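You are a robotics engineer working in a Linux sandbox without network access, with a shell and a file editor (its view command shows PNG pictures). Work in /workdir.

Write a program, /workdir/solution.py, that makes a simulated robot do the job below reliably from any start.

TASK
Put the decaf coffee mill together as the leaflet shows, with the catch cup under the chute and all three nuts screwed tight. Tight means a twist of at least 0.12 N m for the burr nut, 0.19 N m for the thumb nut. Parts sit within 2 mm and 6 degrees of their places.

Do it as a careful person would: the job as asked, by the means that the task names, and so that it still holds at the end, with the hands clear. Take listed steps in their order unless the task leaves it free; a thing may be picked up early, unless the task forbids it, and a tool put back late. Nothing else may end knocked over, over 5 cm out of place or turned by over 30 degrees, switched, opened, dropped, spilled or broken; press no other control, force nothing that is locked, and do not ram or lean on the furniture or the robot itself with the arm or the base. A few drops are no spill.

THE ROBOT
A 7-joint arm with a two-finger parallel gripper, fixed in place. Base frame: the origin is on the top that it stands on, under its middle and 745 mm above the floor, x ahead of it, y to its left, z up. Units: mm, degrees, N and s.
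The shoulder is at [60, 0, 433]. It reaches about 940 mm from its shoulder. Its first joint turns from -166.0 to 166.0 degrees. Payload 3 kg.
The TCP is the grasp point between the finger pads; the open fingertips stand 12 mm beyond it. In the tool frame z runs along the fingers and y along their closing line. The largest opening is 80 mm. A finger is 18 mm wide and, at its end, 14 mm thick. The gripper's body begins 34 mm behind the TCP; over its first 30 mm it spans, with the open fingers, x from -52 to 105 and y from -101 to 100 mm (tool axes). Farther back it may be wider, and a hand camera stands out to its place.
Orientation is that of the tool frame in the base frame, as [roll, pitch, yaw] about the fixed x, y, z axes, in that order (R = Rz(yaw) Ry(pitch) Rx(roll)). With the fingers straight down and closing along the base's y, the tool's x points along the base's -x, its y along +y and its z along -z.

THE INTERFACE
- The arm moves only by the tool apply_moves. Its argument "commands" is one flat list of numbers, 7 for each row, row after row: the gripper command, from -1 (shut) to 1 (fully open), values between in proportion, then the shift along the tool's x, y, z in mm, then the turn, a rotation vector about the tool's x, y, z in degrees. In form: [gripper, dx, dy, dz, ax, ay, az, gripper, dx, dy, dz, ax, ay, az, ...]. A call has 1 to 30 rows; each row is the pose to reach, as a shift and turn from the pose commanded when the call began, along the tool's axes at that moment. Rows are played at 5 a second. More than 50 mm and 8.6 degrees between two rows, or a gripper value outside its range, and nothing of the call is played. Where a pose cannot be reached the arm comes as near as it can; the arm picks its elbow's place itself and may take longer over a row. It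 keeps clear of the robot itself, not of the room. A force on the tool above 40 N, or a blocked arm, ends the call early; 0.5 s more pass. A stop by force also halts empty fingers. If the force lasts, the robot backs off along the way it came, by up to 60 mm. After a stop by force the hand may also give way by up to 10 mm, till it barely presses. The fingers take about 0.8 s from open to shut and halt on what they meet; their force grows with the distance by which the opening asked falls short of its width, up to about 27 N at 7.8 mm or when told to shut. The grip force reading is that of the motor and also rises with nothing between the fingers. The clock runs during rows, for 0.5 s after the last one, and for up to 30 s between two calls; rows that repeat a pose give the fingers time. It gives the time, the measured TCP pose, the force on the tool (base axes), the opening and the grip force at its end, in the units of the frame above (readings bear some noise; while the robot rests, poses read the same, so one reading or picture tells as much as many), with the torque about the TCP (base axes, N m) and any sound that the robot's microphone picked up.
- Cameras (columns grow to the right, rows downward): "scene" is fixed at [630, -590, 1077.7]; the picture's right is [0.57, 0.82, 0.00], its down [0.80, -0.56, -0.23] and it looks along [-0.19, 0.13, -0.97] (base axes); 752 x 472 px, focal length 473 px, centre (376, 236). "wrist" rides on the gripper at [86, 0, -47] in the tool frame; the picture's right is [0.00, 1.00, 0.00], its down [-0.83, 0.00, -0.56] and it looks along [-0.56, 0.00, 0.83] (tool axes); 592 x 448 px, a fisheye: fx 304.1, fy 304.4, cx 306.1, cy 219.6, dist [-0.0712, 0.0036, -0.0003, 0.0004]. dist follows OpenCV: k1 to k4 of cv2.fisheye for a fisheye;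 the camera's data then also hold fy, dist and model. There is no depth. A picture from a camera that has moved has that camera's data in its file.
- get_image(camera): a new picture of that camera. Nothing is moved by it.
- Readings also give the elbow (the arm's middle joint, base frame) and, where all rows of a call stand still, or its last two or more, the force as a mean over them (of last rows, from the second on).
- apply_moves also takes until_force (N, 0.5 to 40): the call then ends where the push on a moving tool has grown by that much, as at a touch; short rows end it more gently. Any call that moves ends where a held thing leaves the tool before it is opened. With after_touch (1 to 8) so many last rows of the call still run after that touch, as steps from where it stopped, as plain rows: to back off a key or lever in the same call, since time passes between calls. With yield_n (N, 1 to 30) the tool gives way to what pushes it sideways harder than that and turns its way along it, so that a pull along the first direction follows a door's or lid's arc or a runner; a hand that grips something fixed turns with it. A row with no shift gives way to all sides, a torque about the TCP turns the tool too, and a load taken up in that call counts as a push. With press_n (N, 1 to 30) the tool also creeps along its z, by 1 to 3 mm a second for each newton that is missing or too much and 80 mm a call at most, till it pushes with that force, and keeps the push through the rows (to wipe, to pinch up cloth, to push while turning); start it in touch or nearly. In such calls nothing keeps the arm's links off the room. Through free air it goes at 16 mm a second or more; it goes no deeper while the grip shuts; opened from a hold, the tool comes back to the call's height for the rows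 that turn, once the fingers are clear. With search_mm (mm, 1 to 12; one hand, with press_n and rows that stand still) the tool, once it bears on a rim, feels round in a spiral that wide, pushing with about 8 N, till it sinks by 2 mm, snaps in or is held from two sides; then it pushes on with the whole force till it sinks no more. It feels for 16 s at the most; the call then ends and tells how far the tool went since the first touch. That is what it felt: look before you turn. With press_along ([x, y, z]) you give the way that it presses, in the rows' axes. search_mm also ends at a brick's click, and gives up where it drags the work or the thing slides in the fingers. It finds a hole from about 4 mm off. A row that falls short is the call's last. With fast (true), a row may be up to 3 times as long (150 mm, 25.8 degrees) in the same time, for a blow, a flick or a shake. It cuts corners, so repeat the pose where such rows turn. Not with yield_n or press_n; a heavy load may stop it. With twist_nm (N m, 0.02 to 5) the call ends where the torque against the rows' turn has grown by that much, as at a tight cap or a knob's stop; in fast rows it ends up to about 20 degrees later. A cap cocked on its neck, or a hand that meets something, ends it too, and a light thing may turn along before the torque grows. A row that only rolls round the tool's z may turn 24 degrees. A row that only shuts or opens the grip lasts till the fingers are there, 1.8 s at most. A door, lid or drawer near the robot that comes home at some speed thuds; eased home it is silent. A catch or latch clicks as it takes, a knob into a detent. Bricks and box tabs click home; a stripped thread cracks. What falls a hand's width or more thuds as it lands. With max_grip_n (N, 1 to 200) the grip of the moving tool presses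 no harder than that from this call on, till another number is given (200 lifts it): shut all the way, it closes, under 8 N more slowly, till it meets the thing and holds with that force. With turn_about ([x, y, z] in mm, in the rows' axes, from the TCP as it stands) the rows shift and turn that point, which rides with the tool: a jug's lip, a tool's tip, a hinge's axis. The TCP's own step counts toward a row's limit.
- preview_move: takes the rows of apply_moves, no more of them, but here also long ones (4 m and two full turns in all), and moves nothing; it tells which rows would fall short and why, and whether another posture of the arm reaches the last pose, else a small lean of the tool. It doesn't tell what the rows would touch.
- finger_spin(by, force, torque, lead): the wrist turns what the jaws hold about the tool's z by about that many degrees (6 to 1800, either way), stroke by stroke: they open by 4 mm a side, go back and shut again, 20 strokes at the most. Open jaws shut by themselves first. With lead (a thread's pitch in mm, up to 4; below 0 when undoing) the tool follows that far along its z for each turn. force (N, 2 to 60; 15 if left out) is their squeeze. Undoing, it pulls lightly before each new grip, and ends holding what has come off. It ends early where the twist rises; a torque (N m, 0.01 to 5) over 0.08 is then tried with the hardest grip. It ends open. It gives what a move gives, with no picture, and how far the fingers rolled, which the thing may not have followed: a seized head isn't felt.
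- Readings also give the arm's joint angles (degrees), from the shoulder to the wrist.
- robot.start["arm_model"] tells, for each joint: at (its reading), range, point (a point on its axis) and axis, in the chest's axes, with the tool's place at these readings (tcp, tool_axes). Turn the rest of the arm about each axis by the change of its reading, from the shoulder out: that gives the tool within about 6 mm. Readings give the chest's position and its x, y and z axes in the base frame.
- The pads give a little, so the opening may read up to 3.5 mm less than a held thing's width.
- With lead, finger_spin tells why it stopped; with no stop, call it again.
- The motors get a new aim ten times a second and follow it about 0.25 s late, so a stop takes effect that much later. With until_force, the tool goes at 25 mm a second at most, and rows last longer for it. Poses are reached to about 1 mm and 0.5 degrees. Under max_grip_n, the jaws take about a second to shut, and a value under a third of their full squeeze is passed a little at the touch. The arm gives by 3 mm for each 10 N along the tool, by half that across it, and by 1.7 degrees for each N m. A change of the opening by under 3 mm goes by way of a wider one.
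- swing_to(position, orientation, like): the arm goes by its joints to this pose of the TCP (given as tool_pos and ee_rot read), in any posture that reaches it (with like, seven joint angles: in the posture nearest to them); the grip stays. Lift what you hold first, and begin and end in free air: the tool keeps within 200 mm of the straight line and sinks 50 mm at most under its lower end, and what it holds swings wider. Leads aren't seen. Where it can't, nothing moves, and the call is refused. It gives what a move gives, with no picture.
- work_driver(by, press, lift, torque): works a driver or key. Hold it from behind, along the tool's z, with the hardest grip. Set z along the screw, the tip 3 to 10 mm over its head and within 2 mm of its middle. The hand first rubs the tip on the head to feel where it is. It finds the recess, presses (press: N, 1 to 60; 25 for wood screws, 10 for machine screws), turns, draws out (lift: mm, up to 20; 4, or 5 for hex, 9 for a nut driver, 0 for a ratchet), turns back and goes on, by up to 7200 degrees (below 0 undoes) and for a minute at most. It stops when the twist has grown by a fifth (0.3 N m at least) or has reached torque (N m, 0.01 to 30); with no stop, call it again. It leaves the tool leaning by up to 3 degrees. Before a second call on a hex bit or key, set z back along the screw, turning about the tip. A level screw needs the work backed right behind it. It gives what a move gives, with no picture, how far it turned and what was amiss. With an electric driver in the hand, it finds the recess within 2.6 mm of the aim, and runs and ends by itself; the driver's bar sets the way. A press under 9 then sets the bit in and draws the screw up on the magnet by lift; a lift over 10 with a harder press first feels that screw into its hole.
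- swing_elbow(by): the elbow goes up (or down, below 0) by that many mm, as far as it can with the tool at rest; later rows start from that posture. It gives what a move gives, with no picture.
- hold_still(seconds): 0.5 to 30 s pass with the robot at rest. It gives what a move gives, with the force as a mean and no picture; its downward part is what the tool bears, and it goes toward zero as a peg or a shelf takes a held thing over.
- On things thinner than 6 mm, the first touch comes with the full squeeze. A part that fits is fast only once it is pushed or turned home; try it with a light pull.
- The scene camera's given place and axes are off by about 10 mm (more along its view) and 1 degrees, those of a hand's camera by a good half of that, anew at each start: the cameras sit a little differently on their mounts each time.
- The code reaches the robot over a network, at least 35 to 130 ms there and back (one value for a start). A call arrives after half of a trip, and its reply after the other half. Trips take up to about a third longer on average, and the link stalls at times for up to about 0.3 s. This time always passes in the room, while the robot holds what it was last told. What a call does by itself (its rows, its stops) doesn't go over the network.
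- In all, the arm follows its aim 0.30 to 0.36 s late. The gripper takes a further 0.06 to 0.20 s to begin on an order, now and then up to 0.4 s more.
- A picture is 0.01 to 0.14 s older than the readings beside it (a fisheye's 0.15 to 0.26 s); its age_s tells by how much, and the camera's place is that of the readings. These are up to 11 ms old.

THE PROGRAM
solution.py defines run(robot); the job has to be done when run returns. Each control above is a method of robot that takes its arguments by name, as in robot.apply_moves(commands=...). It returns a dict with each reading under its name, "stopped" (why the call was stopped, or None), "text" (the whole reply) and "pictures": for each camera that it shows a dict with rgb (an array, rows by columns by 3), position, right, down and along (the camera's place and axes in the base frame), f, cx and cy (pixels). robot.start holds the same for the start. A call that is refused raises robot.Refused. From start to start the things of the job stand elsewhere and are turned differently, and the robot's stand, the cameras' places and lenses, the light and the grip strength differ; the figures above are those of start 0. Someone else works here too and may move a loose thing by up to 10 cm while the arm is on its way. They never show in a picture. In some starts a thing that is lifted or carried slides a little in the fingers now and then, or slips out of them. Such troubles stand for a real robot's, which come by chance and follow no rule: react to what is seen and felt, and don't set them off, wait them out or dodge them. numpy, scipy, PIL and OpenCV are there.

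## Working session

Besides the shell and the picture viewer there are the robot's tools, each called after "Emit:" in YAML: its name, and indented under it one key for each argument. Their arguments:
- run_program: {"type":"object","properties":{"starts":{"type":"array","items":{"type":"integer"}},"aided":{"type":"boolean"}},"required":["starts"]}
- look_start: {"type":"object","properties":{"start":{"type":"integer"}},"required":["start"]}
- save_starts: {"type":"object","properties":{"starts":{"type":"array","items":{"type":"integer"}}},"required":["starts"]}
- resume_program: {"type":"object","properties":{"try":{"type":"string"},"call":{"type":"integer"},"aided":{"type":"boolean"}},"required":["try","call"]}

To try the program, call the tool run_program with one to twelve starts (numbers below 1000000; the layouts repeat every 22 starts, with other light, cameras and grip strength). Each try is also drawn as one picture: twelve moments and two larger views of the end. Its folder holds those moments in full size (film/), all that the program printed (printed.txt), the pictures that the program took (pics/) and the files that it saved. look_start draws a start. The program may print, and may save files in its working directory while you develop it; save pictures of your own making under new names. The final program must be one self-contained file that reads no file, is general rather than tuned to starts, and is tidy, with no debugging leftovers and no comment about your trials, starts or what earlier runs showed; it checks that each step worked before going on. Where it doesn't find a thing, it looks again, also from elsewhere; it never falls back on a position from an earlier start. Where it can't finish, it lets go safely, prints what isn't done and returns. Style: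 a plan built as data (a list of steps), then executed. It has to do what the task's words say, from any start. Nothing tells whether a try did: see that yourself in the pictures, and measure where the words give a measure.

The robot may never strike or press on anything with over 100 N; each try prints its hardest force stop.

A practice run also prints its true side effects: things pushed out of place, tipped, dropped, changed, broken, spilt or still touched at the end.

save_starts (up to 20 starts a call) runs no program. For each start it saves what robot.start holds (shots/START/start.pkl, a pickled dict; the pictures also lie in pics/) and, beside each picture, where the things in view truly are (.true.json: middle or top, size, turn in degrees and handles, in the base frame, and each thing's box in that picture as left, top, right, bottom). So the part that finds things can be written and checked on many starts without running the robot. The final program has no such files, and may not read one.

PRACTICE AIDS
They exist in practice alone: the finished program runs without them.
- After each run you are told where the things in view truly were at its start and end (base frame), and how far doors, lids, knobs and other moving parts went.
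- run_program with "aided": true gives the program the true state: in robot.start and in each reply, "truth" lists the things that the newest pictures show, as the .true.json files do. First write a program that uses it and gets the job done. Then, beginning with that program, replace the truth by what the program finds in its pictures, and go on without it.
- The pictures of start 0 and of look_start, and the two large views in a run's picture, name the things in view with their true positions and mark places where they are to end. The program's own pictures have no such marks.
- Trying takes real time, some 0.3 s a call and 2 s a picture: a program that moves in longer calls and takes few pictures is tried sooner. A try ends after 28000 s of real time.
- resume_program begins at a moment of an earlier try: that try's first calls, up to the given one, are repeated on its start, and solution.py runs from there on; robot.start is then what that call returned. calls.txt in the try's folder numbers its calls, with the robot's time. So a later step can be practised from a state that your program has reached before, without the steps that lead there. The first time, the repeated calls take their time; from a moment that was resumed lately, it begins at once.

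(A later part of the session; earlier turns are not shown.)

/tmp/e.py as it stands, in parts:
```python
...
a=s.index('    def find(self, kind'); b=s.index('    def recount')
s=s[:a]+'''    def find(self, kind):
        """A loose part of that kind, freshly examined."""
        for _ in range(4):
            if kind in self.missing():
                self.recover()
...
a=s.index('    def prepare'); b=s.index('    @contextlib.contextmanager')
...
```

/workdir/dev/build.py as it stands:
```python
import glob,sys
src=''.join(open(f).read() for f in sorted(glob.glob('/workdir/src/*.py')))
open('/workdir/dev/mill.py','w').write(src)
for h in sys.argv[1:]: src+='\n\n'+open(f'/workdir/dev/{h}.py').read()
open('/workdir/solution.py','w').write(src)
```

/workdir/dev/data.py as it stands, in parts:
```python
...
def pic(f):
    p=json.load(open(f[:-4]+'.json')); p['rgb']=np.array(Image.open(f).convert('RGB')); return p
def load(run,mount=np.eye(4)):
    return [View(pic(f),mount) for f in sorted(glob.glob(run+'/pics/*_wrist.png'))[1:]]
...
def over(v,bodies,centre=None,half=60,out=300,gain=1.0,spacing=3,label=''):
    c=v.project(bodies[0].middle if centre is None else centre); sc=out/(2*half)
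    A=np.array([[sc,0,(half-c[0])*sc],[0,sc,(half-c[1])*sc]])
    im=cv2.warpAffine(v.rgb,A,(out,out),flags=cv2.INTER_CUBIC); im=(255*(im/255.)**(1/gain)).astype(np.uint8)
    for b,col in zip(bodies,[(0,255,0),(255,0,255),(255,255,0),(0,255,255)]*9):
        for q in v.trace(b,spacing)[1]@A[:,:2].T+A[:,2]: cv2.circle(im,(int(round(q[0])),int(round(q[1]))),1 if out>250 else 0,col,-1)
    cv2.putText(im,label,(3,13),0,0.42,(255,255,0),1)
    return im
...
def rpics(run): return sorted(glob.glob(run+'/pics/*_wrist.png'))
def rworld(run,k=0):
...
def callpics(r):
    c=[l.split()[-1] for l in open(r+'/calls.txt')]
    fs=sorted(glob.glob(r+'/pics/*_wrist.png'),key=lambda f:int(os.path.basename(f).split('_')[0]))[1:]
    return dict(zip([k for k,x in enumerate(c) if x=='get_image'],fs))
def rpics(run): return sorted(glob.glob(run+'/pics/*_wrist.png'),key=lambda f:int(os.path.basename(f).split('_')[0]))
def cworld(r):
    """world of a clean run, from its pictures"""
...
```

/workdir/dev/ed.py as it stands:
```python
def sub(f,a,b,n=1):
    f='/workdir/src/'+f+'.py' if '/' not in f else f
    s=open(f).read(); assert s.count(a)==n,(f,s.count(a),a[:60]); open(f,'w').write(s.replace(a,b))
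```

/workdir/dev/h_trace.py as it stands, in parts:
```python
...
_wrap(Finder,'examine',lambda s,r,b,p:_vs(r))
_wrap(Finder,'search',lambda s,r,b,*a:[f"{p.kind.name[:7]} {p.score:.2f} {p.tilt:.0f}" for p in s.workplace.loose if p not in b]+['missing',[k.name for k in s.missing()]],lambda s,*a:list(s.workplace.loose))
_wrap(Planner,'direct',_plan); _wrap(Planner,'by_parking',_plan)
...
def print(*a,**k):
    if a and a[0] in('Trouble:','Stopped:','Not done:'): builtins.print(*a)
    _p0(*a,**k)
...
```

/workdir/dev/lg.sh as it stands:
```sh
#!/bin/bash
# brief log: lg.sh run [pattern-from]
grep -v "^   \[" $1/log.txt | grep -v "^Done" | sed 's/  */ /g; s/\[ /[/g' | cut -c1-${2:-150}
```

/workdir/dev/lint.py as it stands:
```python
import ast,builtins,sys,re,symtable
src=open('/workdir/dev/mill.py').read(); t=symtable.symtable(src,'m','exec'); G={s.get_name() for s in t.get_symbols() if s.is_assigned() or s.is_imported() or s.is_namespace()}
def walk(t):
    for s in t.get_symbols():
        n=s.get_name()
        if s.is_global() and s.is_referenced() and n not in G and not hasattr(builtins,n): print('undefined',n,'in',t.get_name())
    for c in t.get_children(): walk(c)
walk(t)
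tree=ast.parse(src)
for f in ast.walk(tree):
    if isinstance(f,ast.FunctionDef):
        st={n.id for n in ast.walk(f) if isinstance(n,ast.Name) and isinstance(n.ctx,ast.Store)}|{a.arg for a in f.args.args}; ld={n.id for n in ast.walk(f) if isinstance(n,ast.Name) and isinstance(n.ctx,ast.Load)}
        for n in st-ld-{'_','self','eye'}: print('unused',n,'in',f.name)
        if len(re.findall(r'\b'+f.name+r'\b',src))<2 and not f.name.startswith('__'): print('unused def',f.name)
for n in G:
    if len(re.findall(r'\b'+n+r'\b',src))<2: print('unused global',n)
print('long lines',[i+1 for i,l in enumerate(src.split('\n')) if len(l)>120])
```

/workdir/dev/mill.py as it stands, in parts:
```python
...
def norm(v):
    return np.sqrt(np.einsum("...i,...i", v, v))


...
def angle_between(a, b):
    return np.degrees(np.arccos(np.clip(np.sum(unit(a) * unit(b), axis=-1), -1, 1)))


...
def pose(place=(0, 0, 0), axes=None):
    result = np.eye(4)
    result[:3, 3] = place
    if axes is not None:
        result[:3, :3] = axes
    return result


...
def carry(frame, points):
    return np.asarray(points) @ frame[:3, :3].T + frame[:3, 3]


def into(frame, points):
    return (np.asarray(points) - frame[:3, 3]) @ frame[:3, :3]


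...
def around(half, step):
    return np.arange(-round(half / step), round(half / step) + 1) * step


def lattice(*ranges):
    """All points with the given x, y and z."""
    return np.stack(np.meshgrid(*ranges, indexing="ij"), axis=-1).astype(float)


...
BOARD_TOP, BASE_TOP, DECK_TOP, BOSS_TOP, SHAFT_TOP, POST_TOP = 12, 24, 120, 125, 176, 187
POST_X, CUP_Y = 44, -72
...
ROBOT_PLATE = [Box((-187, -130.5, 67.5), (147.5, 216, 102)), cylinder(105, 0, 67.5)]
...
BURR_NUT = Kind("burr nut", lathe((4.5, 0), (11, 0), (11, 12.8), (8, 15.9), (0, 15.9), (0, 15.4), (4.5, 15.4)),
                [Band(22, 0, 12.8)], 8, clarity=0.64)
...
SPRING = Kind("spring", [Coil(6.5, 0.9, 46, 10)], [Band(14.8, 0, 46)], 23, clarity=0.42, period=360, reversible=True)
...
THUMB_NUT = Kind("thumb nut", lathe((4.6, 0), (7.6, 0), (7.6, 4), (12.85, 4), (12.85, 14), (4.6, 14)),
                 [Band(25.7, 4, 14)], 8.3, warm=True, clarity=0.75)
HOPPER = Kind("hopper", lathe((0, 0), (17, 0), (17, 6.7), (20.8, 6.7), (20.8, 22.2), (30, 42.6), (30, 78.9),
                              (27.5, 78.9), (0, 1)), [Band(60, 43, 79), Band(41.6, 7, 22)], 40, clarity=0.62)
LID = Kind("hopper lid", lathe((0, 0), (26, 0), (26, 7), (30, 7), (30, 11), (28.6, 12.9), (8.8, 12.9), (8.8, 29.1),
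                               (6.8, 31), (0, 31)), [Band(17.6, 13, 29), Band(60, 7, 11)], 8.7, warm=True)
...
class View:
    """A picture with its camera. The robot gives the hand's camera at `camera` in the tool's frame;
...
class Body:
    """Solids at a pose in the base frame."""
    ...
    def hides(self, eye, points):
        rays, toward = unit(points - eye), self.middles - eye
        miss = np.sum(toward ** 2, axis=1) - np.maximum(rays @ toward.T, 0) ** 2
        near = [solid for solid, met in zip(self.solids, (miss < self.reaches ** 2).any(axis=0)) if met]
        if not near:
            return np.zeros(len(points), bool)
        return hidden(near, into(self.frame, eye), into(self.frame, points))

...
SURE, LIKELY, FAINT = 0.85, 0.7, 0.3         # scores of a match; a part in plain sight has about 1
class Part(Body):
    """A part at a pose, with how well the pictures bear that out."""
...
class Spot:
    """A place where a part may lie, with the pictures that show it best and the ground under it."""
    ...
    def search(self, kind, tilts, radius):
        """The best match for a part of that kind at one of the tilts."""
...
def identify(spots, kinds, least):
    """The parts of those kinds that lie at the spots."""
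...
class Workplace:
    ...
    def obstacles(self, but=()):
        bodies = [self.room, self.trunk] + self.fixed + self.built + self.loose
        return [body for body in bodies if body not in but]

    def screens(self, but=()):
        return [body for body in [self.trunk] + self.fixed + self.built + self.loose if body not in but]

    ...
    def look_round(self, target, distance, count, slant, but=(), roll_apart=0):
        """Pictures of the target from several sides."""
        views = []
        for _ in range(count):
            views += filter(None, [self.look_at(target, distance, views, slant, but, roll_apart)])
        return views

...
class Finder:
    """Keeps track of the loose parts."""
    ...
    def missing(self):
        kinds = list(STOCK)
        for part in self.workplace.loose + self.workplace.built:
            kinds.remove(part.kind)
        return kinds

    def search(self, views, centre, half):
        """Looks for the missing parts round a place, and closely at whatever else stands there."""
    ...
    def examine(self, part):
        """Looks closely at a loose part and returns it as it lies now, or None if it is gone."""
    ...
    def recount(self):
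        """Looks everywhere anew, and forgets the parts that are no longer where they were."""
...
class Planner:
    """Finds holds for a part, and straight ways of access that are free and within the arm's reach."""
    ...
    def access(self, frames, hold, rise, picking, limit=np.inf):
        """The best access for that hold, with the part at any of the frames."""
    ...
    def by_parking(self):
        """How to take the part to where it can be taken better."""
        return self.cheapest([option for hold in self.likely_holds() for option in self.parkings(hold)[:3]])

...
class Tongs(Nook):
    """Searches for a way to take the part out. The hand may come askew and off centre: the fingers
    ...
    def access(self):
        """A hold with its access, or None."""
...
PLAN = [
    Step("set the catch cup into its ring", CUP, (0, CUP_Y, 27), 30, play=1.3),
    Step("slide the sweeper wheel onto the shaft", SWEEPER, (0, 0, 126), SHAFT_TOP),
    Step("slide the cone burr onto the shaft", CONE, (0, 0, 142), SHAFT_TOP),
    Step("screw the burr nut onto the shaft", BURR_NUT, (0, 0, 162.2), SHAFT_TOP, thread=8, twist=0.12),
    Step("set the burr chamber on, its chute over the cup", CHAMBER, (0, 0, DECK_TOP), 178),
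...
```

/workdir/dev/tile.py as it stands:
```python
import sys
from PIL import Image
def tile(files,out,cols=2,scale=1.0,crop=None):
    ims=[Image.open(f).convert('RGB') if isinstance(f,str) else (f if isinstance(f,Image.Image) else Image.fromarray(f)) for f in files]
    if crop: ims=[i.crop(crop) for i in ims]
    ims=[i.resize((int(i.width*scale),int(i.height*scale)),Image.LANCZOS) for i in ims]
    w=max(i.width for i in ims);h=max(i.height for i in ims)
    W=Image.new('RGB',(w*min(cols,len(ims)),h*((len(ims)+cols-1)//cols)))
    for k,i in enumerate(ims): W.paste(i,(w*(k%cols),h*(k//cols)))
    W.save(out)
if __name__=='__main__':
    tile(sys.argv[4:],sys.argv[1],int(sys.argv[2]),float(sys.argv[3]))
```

View /workdir/v/a.png

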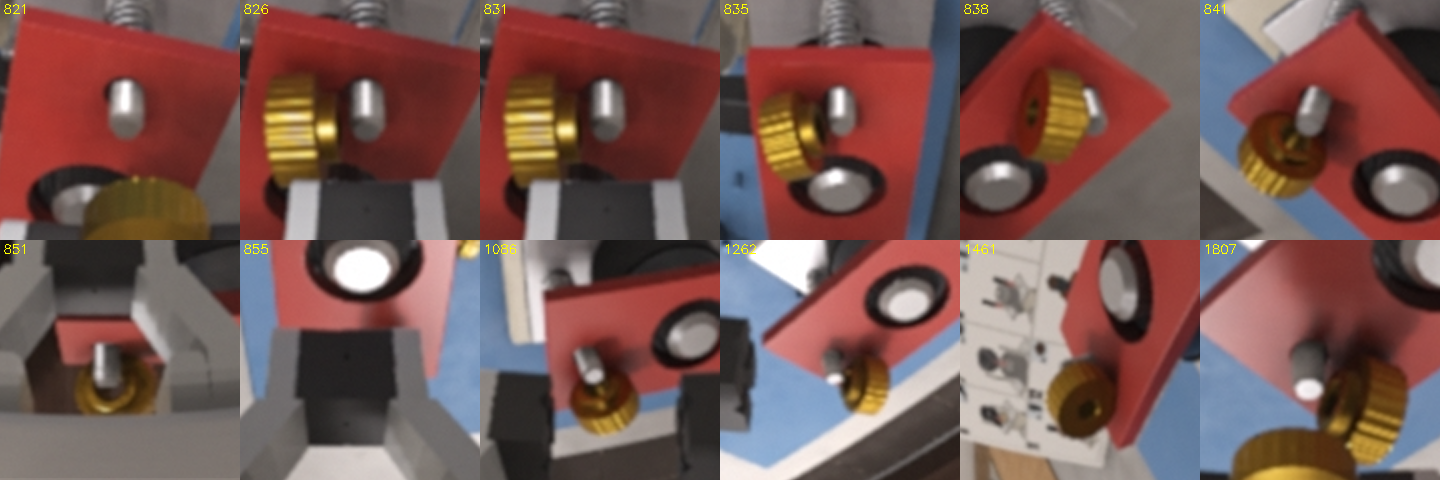

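```bash
cd /workdir && cat > dev/k2.py <<'E'
import sys
sys.path.insert(0,'dev')
from data import *
r='runs/029_start124'; W=cworld(r); F=callpics(r); ks=sorted(F); M=W.mill
W.built=[Part(st.kind,W.mill@pose(st.seat)) for st in PLAN[:9]]
for sel in ((835,838,841,1086),(1262,1265,1268,1271)):
    vs=[View(pic(F[j]),W.mount,0 if j<1000 else 42) for j in sel]
    top=max([DECK_TOP]+[p.frame[2,3]+p.kind.height for p in W.built])
    P=carry(M,lattice(around(44,22),(-15,15),[top+12]).reshape(-1,3))
    for kinds in ([THUMB_NUT],[SPRING],[BURR_NUT],[HOPPER],[LID]):
        t=time.time(); found=identify([Spot(p,vs,W.screens()) for p in P],kinds,0.3); print([(p.kind.name,into(M,p.middle),round(p.tilt),round(p.score,2)) for p in found],time.time()-t)
E
python3 dev/k2.py
```

```text
[('thumb nut', array([-40.54, -12.72, 186.59]), 90, np.float64(0.7))] 17.52105164527893
[('spring', array([ 30.86,  18.39, 199.4 ]), 48, np.float64(0.63))] 2.9448227882385254
[('burr nut', array([ 56.09, -18.99, 186.46]), 39, np.float64(0.66))] 2.38728928565979
[('hopper', array([ 67.16, -14.24, 216.3 ]), 13, np.float64(0.45))] 8.589942455291748
[('hopper lid', array([  6.36,  -1.16, 193.83]), 131, np.float64(0.44))] 46.6618709564209
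[('thumb nut', array([-40.92, -12.55, 186.59]), 90, np.float64(0.71))] 16.10962700843811
[] 0.728891134262085
[] 0.7857089042663574
[] 0.7625188827514648
[('hopper lid', array([-18.07, -18.74, 203.43]), 57, np.float64(0.42))] 32.16858887672424
```

```bash
cd /workdir && cat > /tmp/e3.py <<'E'
import sys; sys.path.insert(0,'/workdir/dev')
from ed import sub
sub('e_find','SURE, LIKELY, FAINT = 0.85, 0.7, 0.3         #','SURE, LIKELY, FAIR, FAINT = 0.85, 0.7, 0.55, 0.3         #')
sub('i_hands','seen.score > 0.55','seen.score > FAIR')
sub('g_cell','        if found.score < LIKELY:','        if found.score < (FAIR if found.middle[2] > DECK_TOP else LIKELY):')
sub('g_cell','''        """Looks for the missing parts near where one was last seen, and then everywhere."""
        workplace = self.workplace
        if self.missing() and self.last_seen is not None:
            centre, self.last_seen = self.last_seen * (1, 1, 0) + 25 * Z, None
            self.search(workplace.look_round(centre, 250, 4, 25, workplace.screens()), centre, 150)
        if self.missing():
            self.recount()
''','''        """Looks for the missing parts near where one was last seen, then everywhere, and last on the mill."""
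        workplace, by_the_mill = self.workplace, False
        if self.missing() and self.last_seen is not None:
            centre, self.last_seen = self.last_seen * (1, 1, 0) + 25 * Z, None
            by_the_mill = norm(into(workplace.mill, centre)) < 120
            self.search(workplace.look_round(centre, 250, 4, 25, workplace.screens()), centre, 150)
        if self.missing():
            self.recount()
        if self.missing() and by_the_mill:
            self.search_mill()

    def search_mill(self):
        """Looks for the missing parts on top of the mill."""
        workplace = self.workplace
        top = max([DECK_TOP] + [part.frame[2, 3] + part.kind.height for part in workplace.built])
        places = carry(workplace.mill, lattice(around(POST_X, 22), (-15, 15), [top + 12]).reshape(-1, 3))
        views = workplace.look_round(places.mean(axis=0), 170, 4, 35, workplace.screens())
        spots = [Spot(place, views, workplace.screens()) for place in places]
        workplace.loose += identify(spots, self.missing(), FAIR, workplace.built)
''')
sub('e_find','''def identify(spots, kinds, least):
    """The parts of those kinds that lie at the spots."""''','''def identify(spots, kinds, least, known=()):
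    """The parts of those kinds that lie at the spots, but for the known ones."""''')
sub('e_find','''        for part in sorted(tries, key=lambda part: (0.5''','''        tries = [part for part in tries if all(norm(part.middle - other.middle) > 8 for other in known)]
        for part in sorted(tries, key=lambda part: (0.5''')
E
python3 /tmp/e3.py; python3 dev/build.py h_log h_trace; python3 dev/lint.py; cat > dev/k3.py <<'E'
import sys
sys.path.insert(0,'dev')
from data import *
r='runs/029_start124'; W=cworld(r); F=callpics(r); ks=sorted(F); M=W.mill
W.built=[Part(st.kind,W.mill@pose(st.seat)) for st in PLAN[:9]]
W.loose=[Part(k,M@pose((200+70*i,-100,12))) for i,k in enumerate((THUMB_NUT,HOPPER,LID))]
W.look_round=lambda *a,**k:[View(pic(F[j]),W.mount,0 if j<1000 else 42) for j in (835,838,841,1086)]
f=Finder(W); f.search_mill(); p=W.loose[-1]; print(p.kind.name,into(M,p.middle),p.score)
p=f.examine(p); print(p.kind.name,into(M,p.middle),p.score,p.tilt)
w=Planner(W,p).by_parking() or Tongs(W,p,W.obstacles([p])).access(); print(w and (w[0].lean,w[0].width,into(M,w[1].way[0,:3,3]),w[1].opening,len(w)))
E
python3 dev/k3.py; grep -n "^def _wrap" dev/h_trace.py; sed -i "s/^_wrap(Finder,'search',/for _n in ('search','search_mill'): _wrap(Finder,_n,/" dev/h_trace.py; python3 dev/build.py h_log h_trace
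```

```text
long lines []
thumb nut [-40.54 -12.72 186.59] 0.701905860383369
thumb nut [-40.54 -12.7  186.59] 0.7518948755972977 90.00000006750575
(np.int64(50), 25.7, array([-37.29, -21.55, 192.14]), 32.7, 3)
17:def _wrap(cls,name,after=None,before=None):
```

Emit:
run_program:
  starts: [124,128,129,140,132,133,134,135]
  aided: true

```text
start 124: the program ran to its end; ended at 1809 s after 683 calls; force stops 0; side effects: none; picture: runs/045_start124/film.png
truly, at the start (base frame, mm): catch cup middle [404.0, -744.0, 43.0], turned 161.0 degrees; sweeper wheel middle [408.0, -537.0, 20.0], turned 144.0 degrees; cone burr middle [217.0, -732.0, 22.0], turned -81.0 degrees; burr chamber middle [301.0, -683.0, 28.0], turned -109.0 degrees; ring burr middle [175.0, -660.0, 23.0], turned 115.0 degrees; bridge plate middle [185.0, -260.0, 28.0], turned 90.0 degrees; spring middle [370.0, -262.0, 35.0], turned 63.0 degrees; spring middle [249.0, -54.0, 23.0], turned -56.0 degrees; hopper middle [263.0, -296.0, 52.0], turned 94.0 degrees; hopper lid middle [399.0, -115.0, 28.0], turned 44.0 degrees; burr nut middle [428.0, -379.0, 8.0], turned -144.0 degrees; thumb nut middle [357.0, -379.0, 19.0], turned -133.0 degrees; thumb nut middle [90.0, -298.0, 7.0], turned -22.0 degrees; mill base middle [226.0, -425.0, 100.0], turned 90.0 degrees; blue parts board middle [265.0, -425.0, 14.0], turned 90.0 degrees
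truly, at the end (base frame, mm): catch cup middle [267.0, -424.0, 58.0], turned 26.0 degrees; burr chamber middle [213.0, -424.0, 136.0], turned 89.0 degrees; bridge plate middle [196.0, -425.0, 170.0], turned -90.0 degrees; spring middle [195.0, -379.0, 143.0], turned -105.0 degrees; hopper middle [195.0, -424.0, 206.0], turned -27.0 degrees; hopper lid middle [195.0, -424.0, 254.0], turned -152.0 degrees; thumb nut middle [195.0, -468.0, 181.0], turned 175.0 degrees; thumb nut middle [195.0, -380.0, 181.0], turned -156.0 degrees; mill base middle [226.0, -424.0, 100.0], turned 90.0 degrees; blue parts board middle [265.0, -425.0, 14.0], turned 90.0 degrees

start 128: the program ran to its end; ended at 2340 s after 920 calls; force stops 0; side effects: none; picture: runs/045_start128/film.png
truly, at the start (base frame, mm): catch cup middle [646.0, 319.0, 37.0], turned 90.0 degrees; sweeper wheel middle [461.0, 239.0, 20.0], turned 108.0 degrees; cone burr middle [168.0, 300.0, 22.0], turned 41.0 degrees; burr chamber middle [299.0, 454.0, 28.0], turned 88.0 degrees; ring burr middle [537.0, 263.0, 23.0], turned 151.0 degrees; bridge plate middle [110.0, 235.0, 28.0], turned -180.0 degrees; spring middle [210.0, 461.0, 35.0], turned 97.0 degrees; spring middle [-100.0, 265.0, 7.0], turned 95.0 degrees; hopper middle [-151.0, 349.0, 28.0], turned -74.0 degrees; hopper lid middle [58.0, 487.0, 22.0], turned -105.0 degrees; burr nut middle [472.0, 290.0, 20.0], turned 91.0 degrees; thumb nut middle [254.0, 144.0, 7.0], turned 145.0 degrees; thumb nut middle [-11.0, 434.0, 19.0], turned -12.0 degrees; mill base middle [275.0, 276.0, 100.0], turned -180.0 degrees; blue parts board middle [275.0, 315.0, 14.0], turned -180.0 degrees
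truly, at the end (base frame, mm): catch cup middle [276.0, 317.0, 58.0], turned -15.0 degrees; burr chamber middle [275.0, 263.0, 136.0], turned 179.0 degrees; ring burr middle [275.0, 245.0, 155.0], turned -44.0 degrees; bridge plate middle [276.0, 246.0, 170.0], turned 0.0 degrees; hopper middle [275.0, 245.0, 206.0], turned -163.0 degrees; hopper lid middle [275.0, 246.0, 254.0], turned 31.0 degrees; thumb nut middle [319.0, 245.0, 180.0], turned -17.0 degrees; thumb nut middle [231.0, 246.0, 181.0], turned 54.0 degrees; mill base middle [275.0, 276.0, 100.0], turned 180.0 degrees; blue parts board middle [275.0, 315.0, 14.0], turned 180.0 degrees; coffee mill leaflet middle [474.0, -29.0, 133.0], turned -177.0 degrees
Trouble: the spring can't be taken
Trouble: the spring is no longer where it was

start 129: the program ran to its end; ended at 1960 s after 769 calls; force stops 0; side effects: none; picture: runs/045_start129/film.png
truly, at the start (base frame, mm): catch cup middle [616.0, 58.0, 43.0], turned -131.0 degrees; sweeper wheel middle [583.0, 164.0, 15.0], turned -152.0 degrees; cone burr middle [567.0, -201.0, 22.0], turned -130.0 degrees; burr chamber middle [526.0, -93.0, 28.0], turned -98.0 degrees; ring burr middle [295.0, -24.0, 17.0], turned 159.0 degrees; bridge plate middle [279.0, 124.0, 28.0], turned 135.0 degrees; spring middle [536.0, 84.0, 35.0], turned -172.0 degrees; spring middle [411.0, 146.0, 35.0], turned -41.0 degrees; hopper middle [201.0, 216.0, 52.0], turned 135.0 degrees; hopper lid middle [374.0, 368.0, 25.0], turned 41.0 degrees; burr nut middle [656.0, -133.0, 20.0], turned -65.0 degrees; thumb nut middle [231.0, 46.0, 7.0], turned 106.0 degrees; thumb nut middle [443.0, 301.0, 10.0], turned -97.0 degrees
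truly, at the end (base frame, mm): catch cup middle [455.0, 65.0, 58.0], turned -86.0 degrees; burr chamber middle [417.0, 27.0, 136.0], turned 135.0 degrees; ring burr middle [404.0, 14.0, 155.0], turned 158.0 degrees; bridge plate middle [405.0, 14.0, 170.0], turned -45.0 degrees; spring middle [435.0, -17.0, 143.0], turned 130.0 degrees; spring middle [373.0, 46.0, 143.0], turned 170.0 degrees; hopper middle [404.0, 14.0, 206.0], turned 90.0 degrees; hopper lid middle [404.0, 14.0, 254.0], turned 175.0 degrees; thumb nut middle [435.0, -17.0, 180.0], turned -21.0 degrees; thumb nut middle [373.0, 45.0, 181.0], turned 144.0 degrees; mill base middle [426.0, 36.0, 100.0], turned 135.0 degrees; blue parts board middle [453.0, 64.0, 14.0], turned 135.0 degrees; coffee mill leaflet middle [397.0, -355.0, 133.0], turned 127.0 degrees
Trouble: the burr nut is no longer where it was

start 140: the program ran to its end; ended at 2993 s after 1442 calls; force stops 0; side effects: none; picture: runs/045_start140/film.png
truly, at the start (base frame, mm): catch cup middle [576.0, -217.0, 43.0], turned -54.0 degrees; sweeper wheel middle [467.0, -138.0, 20.0], turned -106.0 degrees; cone burr middle [431.0, -22.0, 22.0], turned -39.0 degrees; burr chamber middle [598.0, -57.0, 28.0], turned 151.0 degrees; ring burr middle [666.0, -181.0, 13.0], turned -57.0 degrees; bridge plate middle [209.0, 124.0, 28.0], turned 135.0 degrees; spring middle [367.0, 250.0, 35.0], turned 149.0 degrees; spring middle [508.0, 162.0, 23.0], turned 144.0 degrees; hopper middle [146.0, 257.0, 52.0], turned 118.0 degrees; hopper lid middle [243.0, 378.0, 28.0], turned 19.0 degrees; burr nut middle [317.0, 166.0, 20.0], turned 2.0 degrees; thumb nut middle [179.0, 22.0, 7.0], turned -100.0 degrees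; thumb nut middle [472.0, 123.0, 19.0], turned -81.0 degrees; mill base middle [354.0, 36.0, 100.0], turned 135.0 degrees; blue parts board middle [382.0, 64.0, 14.0], turned 135.0 degrees
truly, at the end (base frame, mm): catch cup middle [384.0, 66.0, 58.0], turned 20.0 degrees; burr chamber middle [345.0, 27.0, 136.0], turned 134.0 degrees; ring burr middle [332.0, 15.0, 155.0], turned 152.0 degrees; bridge plate middle [334.0, 15.0, 170.0], turned -45.0 degrees; spring middle [302.0, 45.0, 143.0], turned -133.0 degrees; hopper middle [146.0, 258.0, 52.0], turned 118.0 degrees; hopper lid middle [243.0, 378.0, 28.0], turned 19.0 degrees; burr nut middle [333.0, 15.0, 170.0], turned -73.0 degrees; thumb nut middle [364.0, -17.0, 181.0], turned 138.0 degrees; mill base middle [355.0, 36.0, 100.0], turned 135.0 degrees; blue parts board middle [382.0, 64.0, 14.0], turned 135.0 degrees
Trouble: the thumb nut is no longer where it was
Stopped: the thumb nut was not found
Not done: screw a thumb nut onto the right post
Not done: set the hopper into the bridge plate
Not done: put the lid on the hopper

start 132: the program ran to its end; ended at 1994 s after 753 calls; force stops 0; side effects: none; picture: runs/045_start132/film.png
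truly, at the start (base frame, mm): catch cup middle [485.0, -657.0, 38.0], turned 161.0 degrees; sweeper wheel middle [476.0, -523.0, 16.0], turned 22.0 degrees; cone burr middle [475.0, -254.0, 17.0], turned -123.0 degrees; burr chamber middle [315.0, -744.0, 24.0], turned 27.0 degrees; ring burr middle [193.0, -542.0, 23.0], turned 11.0 degrees; bridge plate middle [235.0, -210.0, 28.0], turned 90.0 degrees; spring middle [330.0, -118.0, 35.0], turned -18.0 degrees; spring middle [299.0, -282.0, 35.0], turned 64.0 degrees; hopper middle [245.0, -90.0, 52.0], turned 90.0 degrees; hopper lid middle [366.0, -48.0, 28.0], turned -134.0 degrees; burr nut middle [419.0, -372.0, 20.0], turned 147.0 degrees; thumb nut middle [443.0, -181.0, 19.0], turned 149.0 degrees; thumb nut middle [145.0, -371.0, 7.0], turned 4.0 degrees; mill base middle [276.0, -375.0, 100.0], turned 90.0 degrees; blue parts board middle [315.0, -375.0, 14.0], turned 90.0 degrees
truly, at the end (base frame, mm): catch cup middle [317.0, -376.0, 58.0], turned -18.0 degrees; burr chamber middle [263.0, -376.0, 136.0], turned 89.0 degrees; bridge plate middle [246.0, -376.0, 170.0], turned -90.0 degrees; spring middle [246.0, -332.0, 143.0], turned -35.0 degrees; hopper middle [245.0, -376.0, 206.0], turned 75.0 degrees; hopper lid middle [245.0, -376.0, 254.0], turned -59.0 degrees; thumb nut middle [245.0, -332.0, 181.0], turned -89.0 degrees; thumb nut middle [245.0, -420.0, 181.0], turned 163.0 degrees; mill base middle [276.0, -376.0, 100.0], turned 90.0 degrees; blue parts board middle [315.0, -375.0, 14.0], turned 90.0 degrees

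start 133: the program ran to its end; ended at 2056 s after 850 calls; force stops 0; side effects: none; picture: runs/045_start133/film.png
truly, at the start (base frame, mm): catch cup middle [628.0, -126.0, 43.0], turned -167.0 degrees; sweeper wheel middle [526.0, 51.0, 20.0], turned 159.0 degrees; cone burr middle [527.0, -218.0, 22.0], turned -17.0 degrees; burr chamber middle [716.0, -33.0, 23.0], turned -142.0 degrees; ring burr middle [732.0, -308.0, 19.0], turned 171.0 degrees; bridge plate middle [315.0, 18.0, 28.0], turned 135.0 degrees; spring middle [588.0, -59.0, 35.0], turned 102.0 degrees; spring middle [258.0, -57.0, 23.0], turned -177.0 degrees; hopper middle [238.0, 246.0, 40.0], turned 154.0 degrees; hopper lid middle [397.0, 212.0, 28.0], turned -84.0 degrees; burr nut middle [791.0, -257.0, 8.0], turned -144.0 degrees; thumb nut middle [489.0, 102.0, 19.0], turned -46.0 degrees; thumb nut middle [419.0, 18.0, 19.0], turned 138.0 degrees
truly, at the end (base frame, mm): catch cup middle [490.0, -42.0, 58.0], turned -123.0 degrees; burr chamber middle [451.0, -79.0, 136.0], turned 134.0 degrees; bridge plate middle [439.0, -92.0, 170.0], turned 135.0 degrees; hopper middle [438.0, -92.0, 206.0], turned -26.0 degrees; hopper lid middle [439.0, -92.0, 254.0], turned -129.0 degrees; thumb nut middle [407.0, -61.0, 181.0], turned -103.0 degrees; thumb nut middle [469.0, -123.0, 181.0], turned -136.0 degrees; mill base middle [460.0, -70.0, 100.0], turned 135.0 degrees; coffee mill leaflet middle [367.0, -355.0, 133.0], turned 145.0 degrees; blue parts board middle [488.0, -42.0, 14.0], turned 135.0 degrees
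Trouble: the cone burr is no longer where it was
Trouble: the ring burr slipped out of the fingers
Trouble: the held thing left the tool

start 134: the program ran to its end; ended at 2040 s after 815 calls; force stops 0; side effects: none; picture: runs/045_start134/film.png
truly, at the start (base frame, mm): catch cup middle [588.0, -238.0, 43.0], turned 70.0 degrees; sweeper wheel middle [397.0, -126.0, 20.0], turned 135.0 degrees; cone burr middle [586.0, -9.0, 22.0], turned -112.0 degrees; burr chamber middle [679.0, -48.0, 28.0], turned 61.0 degrees; ring burr middle [475.0, -156.0, 23.0], turned 85.0 degrees; bridge plate middle [244.0, 88.0, 28.0], turned 135.0 degrees; spring middle [218.0, 238.0, 35.0], turned 179.0 degrees; spring middle [278.0, 346.0, 35.0], turned 124.0 degrees; hopper middle [360.0, 145.0, 52.0], turned -105.0 degrees; hopper lid middle [206.0, 329.0, 24.0], turned 44.0 degrees; burr nut middle [462.0, 108.0, 20.0], turned -173.0 degrees; thumb nut middle [544.0, 55.0, 19.0], turned 72.0 degrees; thumb nut middle [447.0, 177.0, 19.0], turned 39.0 degrees
truly, at the end (base frame, mm): catch cup middle [419.0, 31.0, 58.0], turned 145.0 degrees; burr chamber middle [379.0, -8.0, 136.0], turned 134.0 degrees; bridge plate middle [368.0, -20.0, 170.0], turned 135.0 degrees; hopper middle [367.0, -20.0, 206.0], turned -150.0 degrees; hopper lid middle [368.0, -21.0, 254.0], turned 88.0 degrees; thumb nut middle [337.0, 11.0, 181.0], turned 7.0 degrees; thumb nut middle [398.0, -52.0, 180.0], turned 5.0 degrees; mill base middle [390.0, 1.0, 100.0], turned 135.0 degrees; blue parts board middle [417.0, 29.0, 14.0], turned 135.0 degrees; coffee mill leaflet middle [337.0, -368.0, 133.0], turned 151.0 degrees
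Trouble: the sweeper wheel is no longer where it was

start 135: the program ran to its end; ended at 1732 s after 693 calls; force stops 0; side effects: none; picture: runs/045_start135/film.png
truly, at the start (base frame, mm): catch cup middle [488.0, -148.0, 43.0], turned -113.0 degrees; sweeper wheel middle [603.0, 117.0, 20.0], turned 173.0 degrees; cone burr middle [710.0, 49.0, 10.0], turned 45.0 degrees; burr chamber middle [627.0, -181.0, 28.0], turned 18.0 degrees; ring burr middle [764.0, -30.0, 20.0], turned 57.0 degrees; bridge plate middle [244.0, 159.0, 28.0], turned 135.0 degrees; spring middle [353.0, -40.0, 35.0], turned 95.0 degrees; spring middle [404.0, 358.0, 7.0], turned 131.0 degrees; hopper middle [486.0, 230.0, 52.0], turned 79.0 degrees; hopper lid middle [339.0, 245.0, 28.0], turned -137.0 degrees; burr nut middle [651.0, -61.0, 20.0], turned -145.0 degrees; thumb nut middle [199.0, 268.0, 19.0], turned -43.0 degrees; thumb nut middle [148.0, 304.0, 19.0], turned 113.0 degrees; coffee mill leaflet middle [361.0, -276.0, 133.0], turned 141.0 degrees; mill base middle [390.0, 71.0, 100.0], turned 135.0 degrees; blue parts board middle [417.0, 99.0, 14.0], turned 135.0 degrees
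truly, at the end (base frame, mm): catch cup middle [419.0, 101.0, 58.0], turned -51.0 degrees; burr chamber middle [380.0, 63.0, 136.0], turned 135.0 degrees; ring burr middle [368.0, 50.0, 155.0], turned -137.0 degrees; bridge plate middle [368.0, 50.0, 170.0], turned 135.0 degrees; hopper middle [367.0, 50.0, 206.0], turned 64.0 degrees; hopper lid middle [367.0, 50.0, 254.0], turned 13.0 degrees; thumb nut middle [336.0, 81.0, 181.0], turned 22.0 degrees; thumb nut middle [398.0, 19.0, 181.0], turned 58.0 degrees; mill base middle [389.0, 72.0, 100.0], turned 135.0 degrees; blue parts board middle [417.0, 99.0, 14.0], turned 135.0 degrees; coffee mill leaflet middle [361.0, -276.0, 133.0], turned 141.0 degrees
```

```bash
cd /workdir; dev/lg.sh runs/045_start140 150 | sed -n '/right post cpu/,$p' | sed -n '/thumb nut onto the right/,$p' | head -20; dev/lg.sh runs/045_start140 150 | grep -B4 -A6 "no longer"; echo; dev/lg.sh runs/045_start128 150 | grep -B9 -A9 "can't be"
```

```text
== screw a thumb nut onto the right post cpu 548
 search (22s): ['missing', ['thumb nut']]
 search (34s): ['missing', ['thumb nut']]
 search (24s): ['missing', ['thumb nut']]
 search (29s): ['missing', ['thumb nut']]
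Stopped: the thumb nut was not found
Not done: screw a thumb nut onto the right post
Not done: set the hopper into the bridge plate
Not done: put the lid on the hopper
 access (8s): None
 access (1s): None
 access (10s): thumb nut lean -20 gap 1.2 o 57 n 18
 last_look [0. 0. -0.] z -0.0 thumb nut [178.4 22.6 7. ] tilt 0.0 sc 0.02 pic27 TRUE d=[-84.4 9.4 0. ] tilt 0
Trouble: the thumb nut is no longer where it was
 follow_mill (7s): [-0.05 0.1 0.03] TRUE [([354.0, 36.0], 135.0)]
 examine (3s): bridge plate [208.5 124.1 27.9] tilt 0.0 sc 1.10 pic33 TRUE d=[0.5 -0.1 0.1] tilt 0
 by_parking (11s): None
 access (11s): bridge plate lean -5 gap 11.0 o 76 n 8
 last_look [-0.4 -0.4 0. ] z 24.0 bridge plate [208.1 123.7 27.9] tilt 0.0 sc 0.87 pic34 TRUE d=[0.9 0.3 0.1] tilt 0
 look_in_hand (0s): moved [-0. -0. -0.] turned [0. -0. 0.] bridge plate [215.3 139.3 56.6] tilt 21.9 sc 0.46 pic35 TRUE d=[-2.3 0.7 1.4] tilt 19

 search (82s): ['bridge 1.01 0', 'burr ch 1.03 0', 'catch c 1.05 19', 'ring bu 1.00 0', 'hopper 0.96 16', 'sweeper 1.03 0', 'thumb n 1.02 0', 'thumb n
 examine (2s): spring [-96.2 264.6 7.4] tilt 90.0 sc 1.06 pic25 TRUE d=[-3.8 0.4 -0.4] tilt 90
 by_parking (2s): None
 access (7s): None
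 access (7s): None
 access (0s): None
 access (7s): None
Trouble: the spring can't be taken
 follow_mill (3s): [-0.02 -0.07 -0.08] TRUE [([275.0, 276.0], -180.0)]
 examine (7s): thumb nut [254.3 143.7 7. ] tilt 0.0 sc 1.04 pic31 TRUE d=[-0.3 0.3 -0. ] tilt 0
 by_parking (27s): None
 access (14s): thumb nut lean -5 gap 11.0 o 48 n 9
 last_look [-0.2 0.1 0. ] z 0.0 thumb nut [254.1 143.8 7. ] tilt 0.0 sc 1.01 pic32 TRUE d=[-0.1 0.2 -0. ] tilt 0
 look_in_hand (0s): moved [0. 0.1 0.7] turned [0. -0. 0.] thumb nut [271.4 131.4 58.5] tilt 3.0 sc 1.03 pic33 TRUE d=[-0.4 0.6 -0.5] tilt 3
 parking (0s): lean -5 at [515. 375. 28.] tilt 0
 look_in_hand (0s): moved [-0. 0. 0.] turned [-0. -0. -0.] thumb nut [515.2 374.3 64.3] tilt 0.2 sc 0.99 pic34 TRUE d=[-0.2 0.7 -0.3] tilt 1
 examine (2s): spring [-99.6 264.4 7.4] tilt 90.0 sc 0.95 pic37 TRUE d=[-0.4 0.6 -0.4] tilt 90
```

```bash
cd /workdir && ls runs/045_start140/film; python3 - <<'E'
import sys,glob
sys.path.insert(0,'dev')
from tile import tile
from PIL import Image
im=Image.open('runs/045_start140/film.png'); print(im.size)
im.crop((0,int(im.height*0.58),im.width,im.height)).save('v/a.png')
E
```

```text
00_0s.png
01_57s.png
02_132s.png
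03_242s.png
04_435s.png
05_674s.png
06_1087s.png
07_1424s.png
08_1753s.png
09_2059s.png
10_2545s.png
11_2993s.png
(1280, 1000)
```

View /workdir/v/a.png

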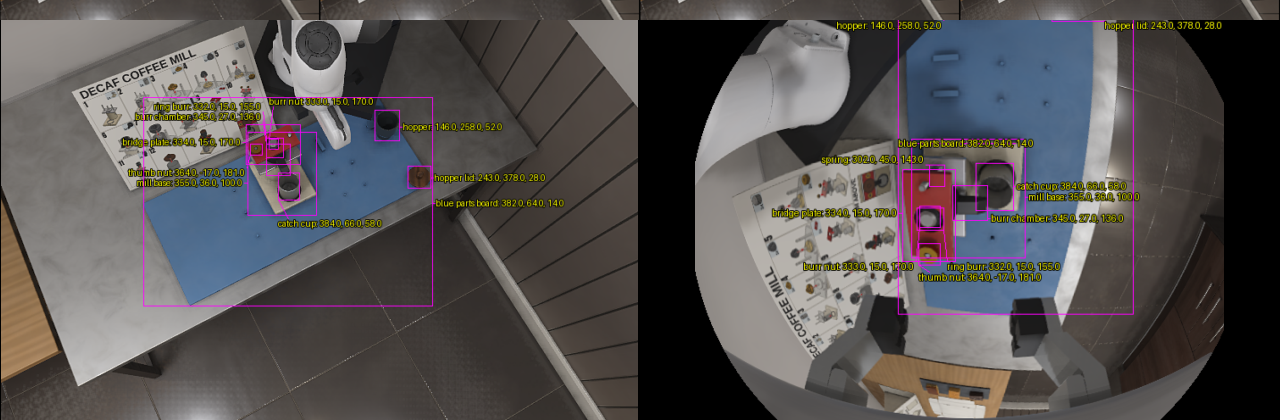

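```bash
cd /workdir && python3 - <<'E'
import sys
sys.path.insert(0,'dev')
from data import *
r='runs/045_start140'; W=rworld(r)[0]; fs=rpics(r)
p=Part(THUMB_NUT,pose((94,32,0)))
ims=[]
for k,f in enumerate(fs):
    j=json.load(open(f[:-4]+'.json')); e=np.array(j['position']); d=p.middle-e
    if angle_between(d,j['along'])<50 and not any(b.hides(e,p.middle[None])[0] for b in [Body(ROBOT_PLATE[:1])]+W.fixed[3:]):
        ims.append(over(View(pic(f),W.mount),[p],half=90,out=300,gain=1.6,label=str(k)))
print(len(ims)); tile(ims[:4],'v/a.png',4)
E
for d in runs/045_*; do echo $d $(grep "^ stroke" $d/log.txt | sed 's/ stroke ([0-9]*s): //; s/False/f/; s/True/T/; s/0.80/H/; s/0.2[07]//' | tr -d ' ' | tr '\n' ' '); done;  dev/lg.sh runs/045_start128 130 | grep -A24 "can't be" | tail -15
```

```text
81
runs/045_start124 f f f f f f f T[13.0] Hf[6.0] T[6.0] Hf[6.0] f f f f f f T[-175.0] Hf[178.0] T[178.0] Hf[175.0] f f f f f T[-126.0] Hf[-154.0] T[-155.0] Hf[-156.0]
runs/045_start128 f f f f f T[68.0] Hf[61.0] T[62.0] Hf[61.0] f f f f f f T[10.0] Hf[-14.0] T[-14.0] Hf[-18.0] f f f f f f f f T[127.0] Hf[65.0] f T[54.0] Hf[54.0]
runs/045_start129 f f f f f T[-27.0] Hf[-34.0] T[-31.0] Hf[-34.0] f f f f f f T[19.0] Hf[-19.0] T[-19.0] Hf[-24.0] f f f f f T[-155.0] Hf[144.0] T[144.0] Hf[144.0]
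runs/045_start132 f f f f f T[140.0] Hf[132.0] T[132.0] Hf[132.0] f f f f f f T[-170.0] Hf[166.0] T[166.0] Hf[163.0] f f f f f T[-37.0] Hf[-89.0] T[-89.0] Hf[-89.0]
runs/045_start133 f f f f f T[-110.0] Hf[-117.0] T[-117.0] Hf[-117.0] f f f f f f T[-107.0] Hf[-134.0] T[-134.0] Hf[-136.0] f f f f f T[-69.0] Hf[-103.0] T[-103.0] Hf[-103.0]
runs/045_start134 f f f f f T[47.0] Hf[40.0] T[40.0] Hf[40.0] f f f f f f T[41.0] Hf[8.0] T[8.0] Hf[4.0] f f f f f T[76.0] Hf[7.0] f T[7.0] Hf[7.0]
runs/045_start135 f f f f f T[100.0] Hf[95.0] T[95.0] Hf[95.0] f f f f f f T[74.0] Hf[62.0] T[60.0] Hf[58.0] f f f f f f T[35.0] Hf[24.0] T[24.0] Hf[22.0]
runs/045_start140 f f f f f T[-68.0] Hf[-73.0] T[-73.0] Hf[-73.0] f f f f f f T[143.0] Hf[140.0] T[140.0] Hf[138.0]
 by_parking (2s): None
 access (8s): None
 access (7s): None
 access (1s): RAKE spring to [-99.63 308.95 7.39] lean 50 gap 6.7 n 13
 examine (2s): hopper [-151. 348.2 27.6] tilt 76.5 sc 1.07 pic40 TRUE d=[-0. 0.8 0.4] tilt 76
 by_parking (1s): hold lean 40 at [-1.93 0. 65.8 ] c1.0 pick lean -37 c0.8 o76 put lean 40 c0.8
 last_look [0.1 -0.1 0. ] z 18.4 hopper [-150.9 348.1 27.6] tilt 76.5 sc 0.97 pic41 TRUE d=[-0.1 0.9 0.4] tilt 76
 look_in_hand (0s): moved [-0.4 0.1 -0.6] turned [-0.2 -0. -0.2] hopper [-150.6 347.6 73.2] tilt 76.5 sc 1.10 pic42 TRUE d=[0.6 0.
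 parking (0s): lean 40 at [355. 395. 78.] tilt 0
 look_in_hand (0s): moved [-0. -0. 0.] turned [-0. 0. 0.] hopper [356.1 395.1 96. ] tilt 0.4 sc 1.06 pic43 TRUE d=[-0.1 -0.1 0. ] 
 examine (3s): spring [-98.8 264.5 7.4] tilt 90.0 sc 0.99 pic46 TRUE d=[-1.2 0.5 -0.4] tilt 90
 by_parking (2s): None
 access (10s): None
 access (9s): None
 access (1s): RAKE spring to [-98.85 309.06 7.39] lean 45 gap 7.0 n 13
```

View /workdir/v/a.png

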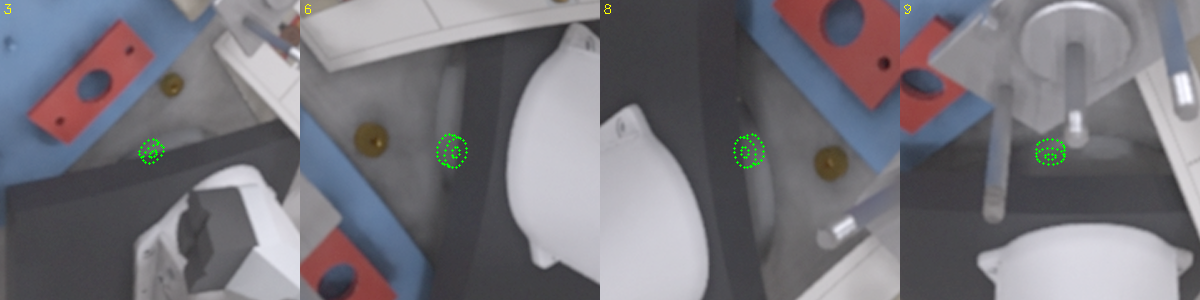

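```bash
cd /workdir && ls src dev versions && wc -l src/* && grep -n "sliding_gaps" -r src
```

```text
dev:
build.py
c1.py
data.py
ed.py
f1.py
f2.py
f3.py
f4.py
f5.py
f6.py
g1.py
g2.py
g3.py
g4.py
g5.py
g6.py
g7.py
g8.py
g9.py
h_known.py
h_log.py
h_low.py
h_prep.py
h_quick.py
h_survey.py
h_trace.py
h_x1.py
h_x2.py
h_x3.py
h_x4.py
i1.py
i2.py
i3.py
k1.py
k2.py
k3.py
lf.sh
lg.sh
lint.py
m1.py
m2.py
m3.py
m4.py
m5.py
m6.py
m7.py
m8.py
meas.py
mill.py
mini.py
n1.py
n2.py
n3.py
n4.py
n5.py
p1.py
p2.py
p3.py
p4.py
r1.py
r2.py
r3.py
r4.py
r5.py
r6.py
r7.py
r8.py
r9.py
s1.py
t1.py
t2.py
t3.py
tile.py
u1.py

src:
a_geometry.py
b_models.py
c_parts.py
d_sight.py
e_find.py
f_arm.py
g_cell.py
h_grasp.py
i_hands.py
j_plan.py

versions:
src_v1b
v1.py
   301 src/a_geometry.py
    59 src/b_models.py
    76 src/c_parts.py
   300 src/d_sight.py
   231 src/e_find.py
   231 src/f_arm.py
   377 src/g_cell.py
   410 src/h_grasp.py
   346 src/i_hands.py
    51 src/j_plan.py
  2382 total
src/h_grasp.py:257:    def sliding_gaps(self, frames):
src/h_grasp.py:327:                       self.sliding_gaps(pushed)], axis=0)
src/h_grasp.py:374:        if outside[0] > max(outside[1] + 8, -15) or self.sliding_gaps(shifts[:-1] @ self.part.frame).min() < 0:
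```

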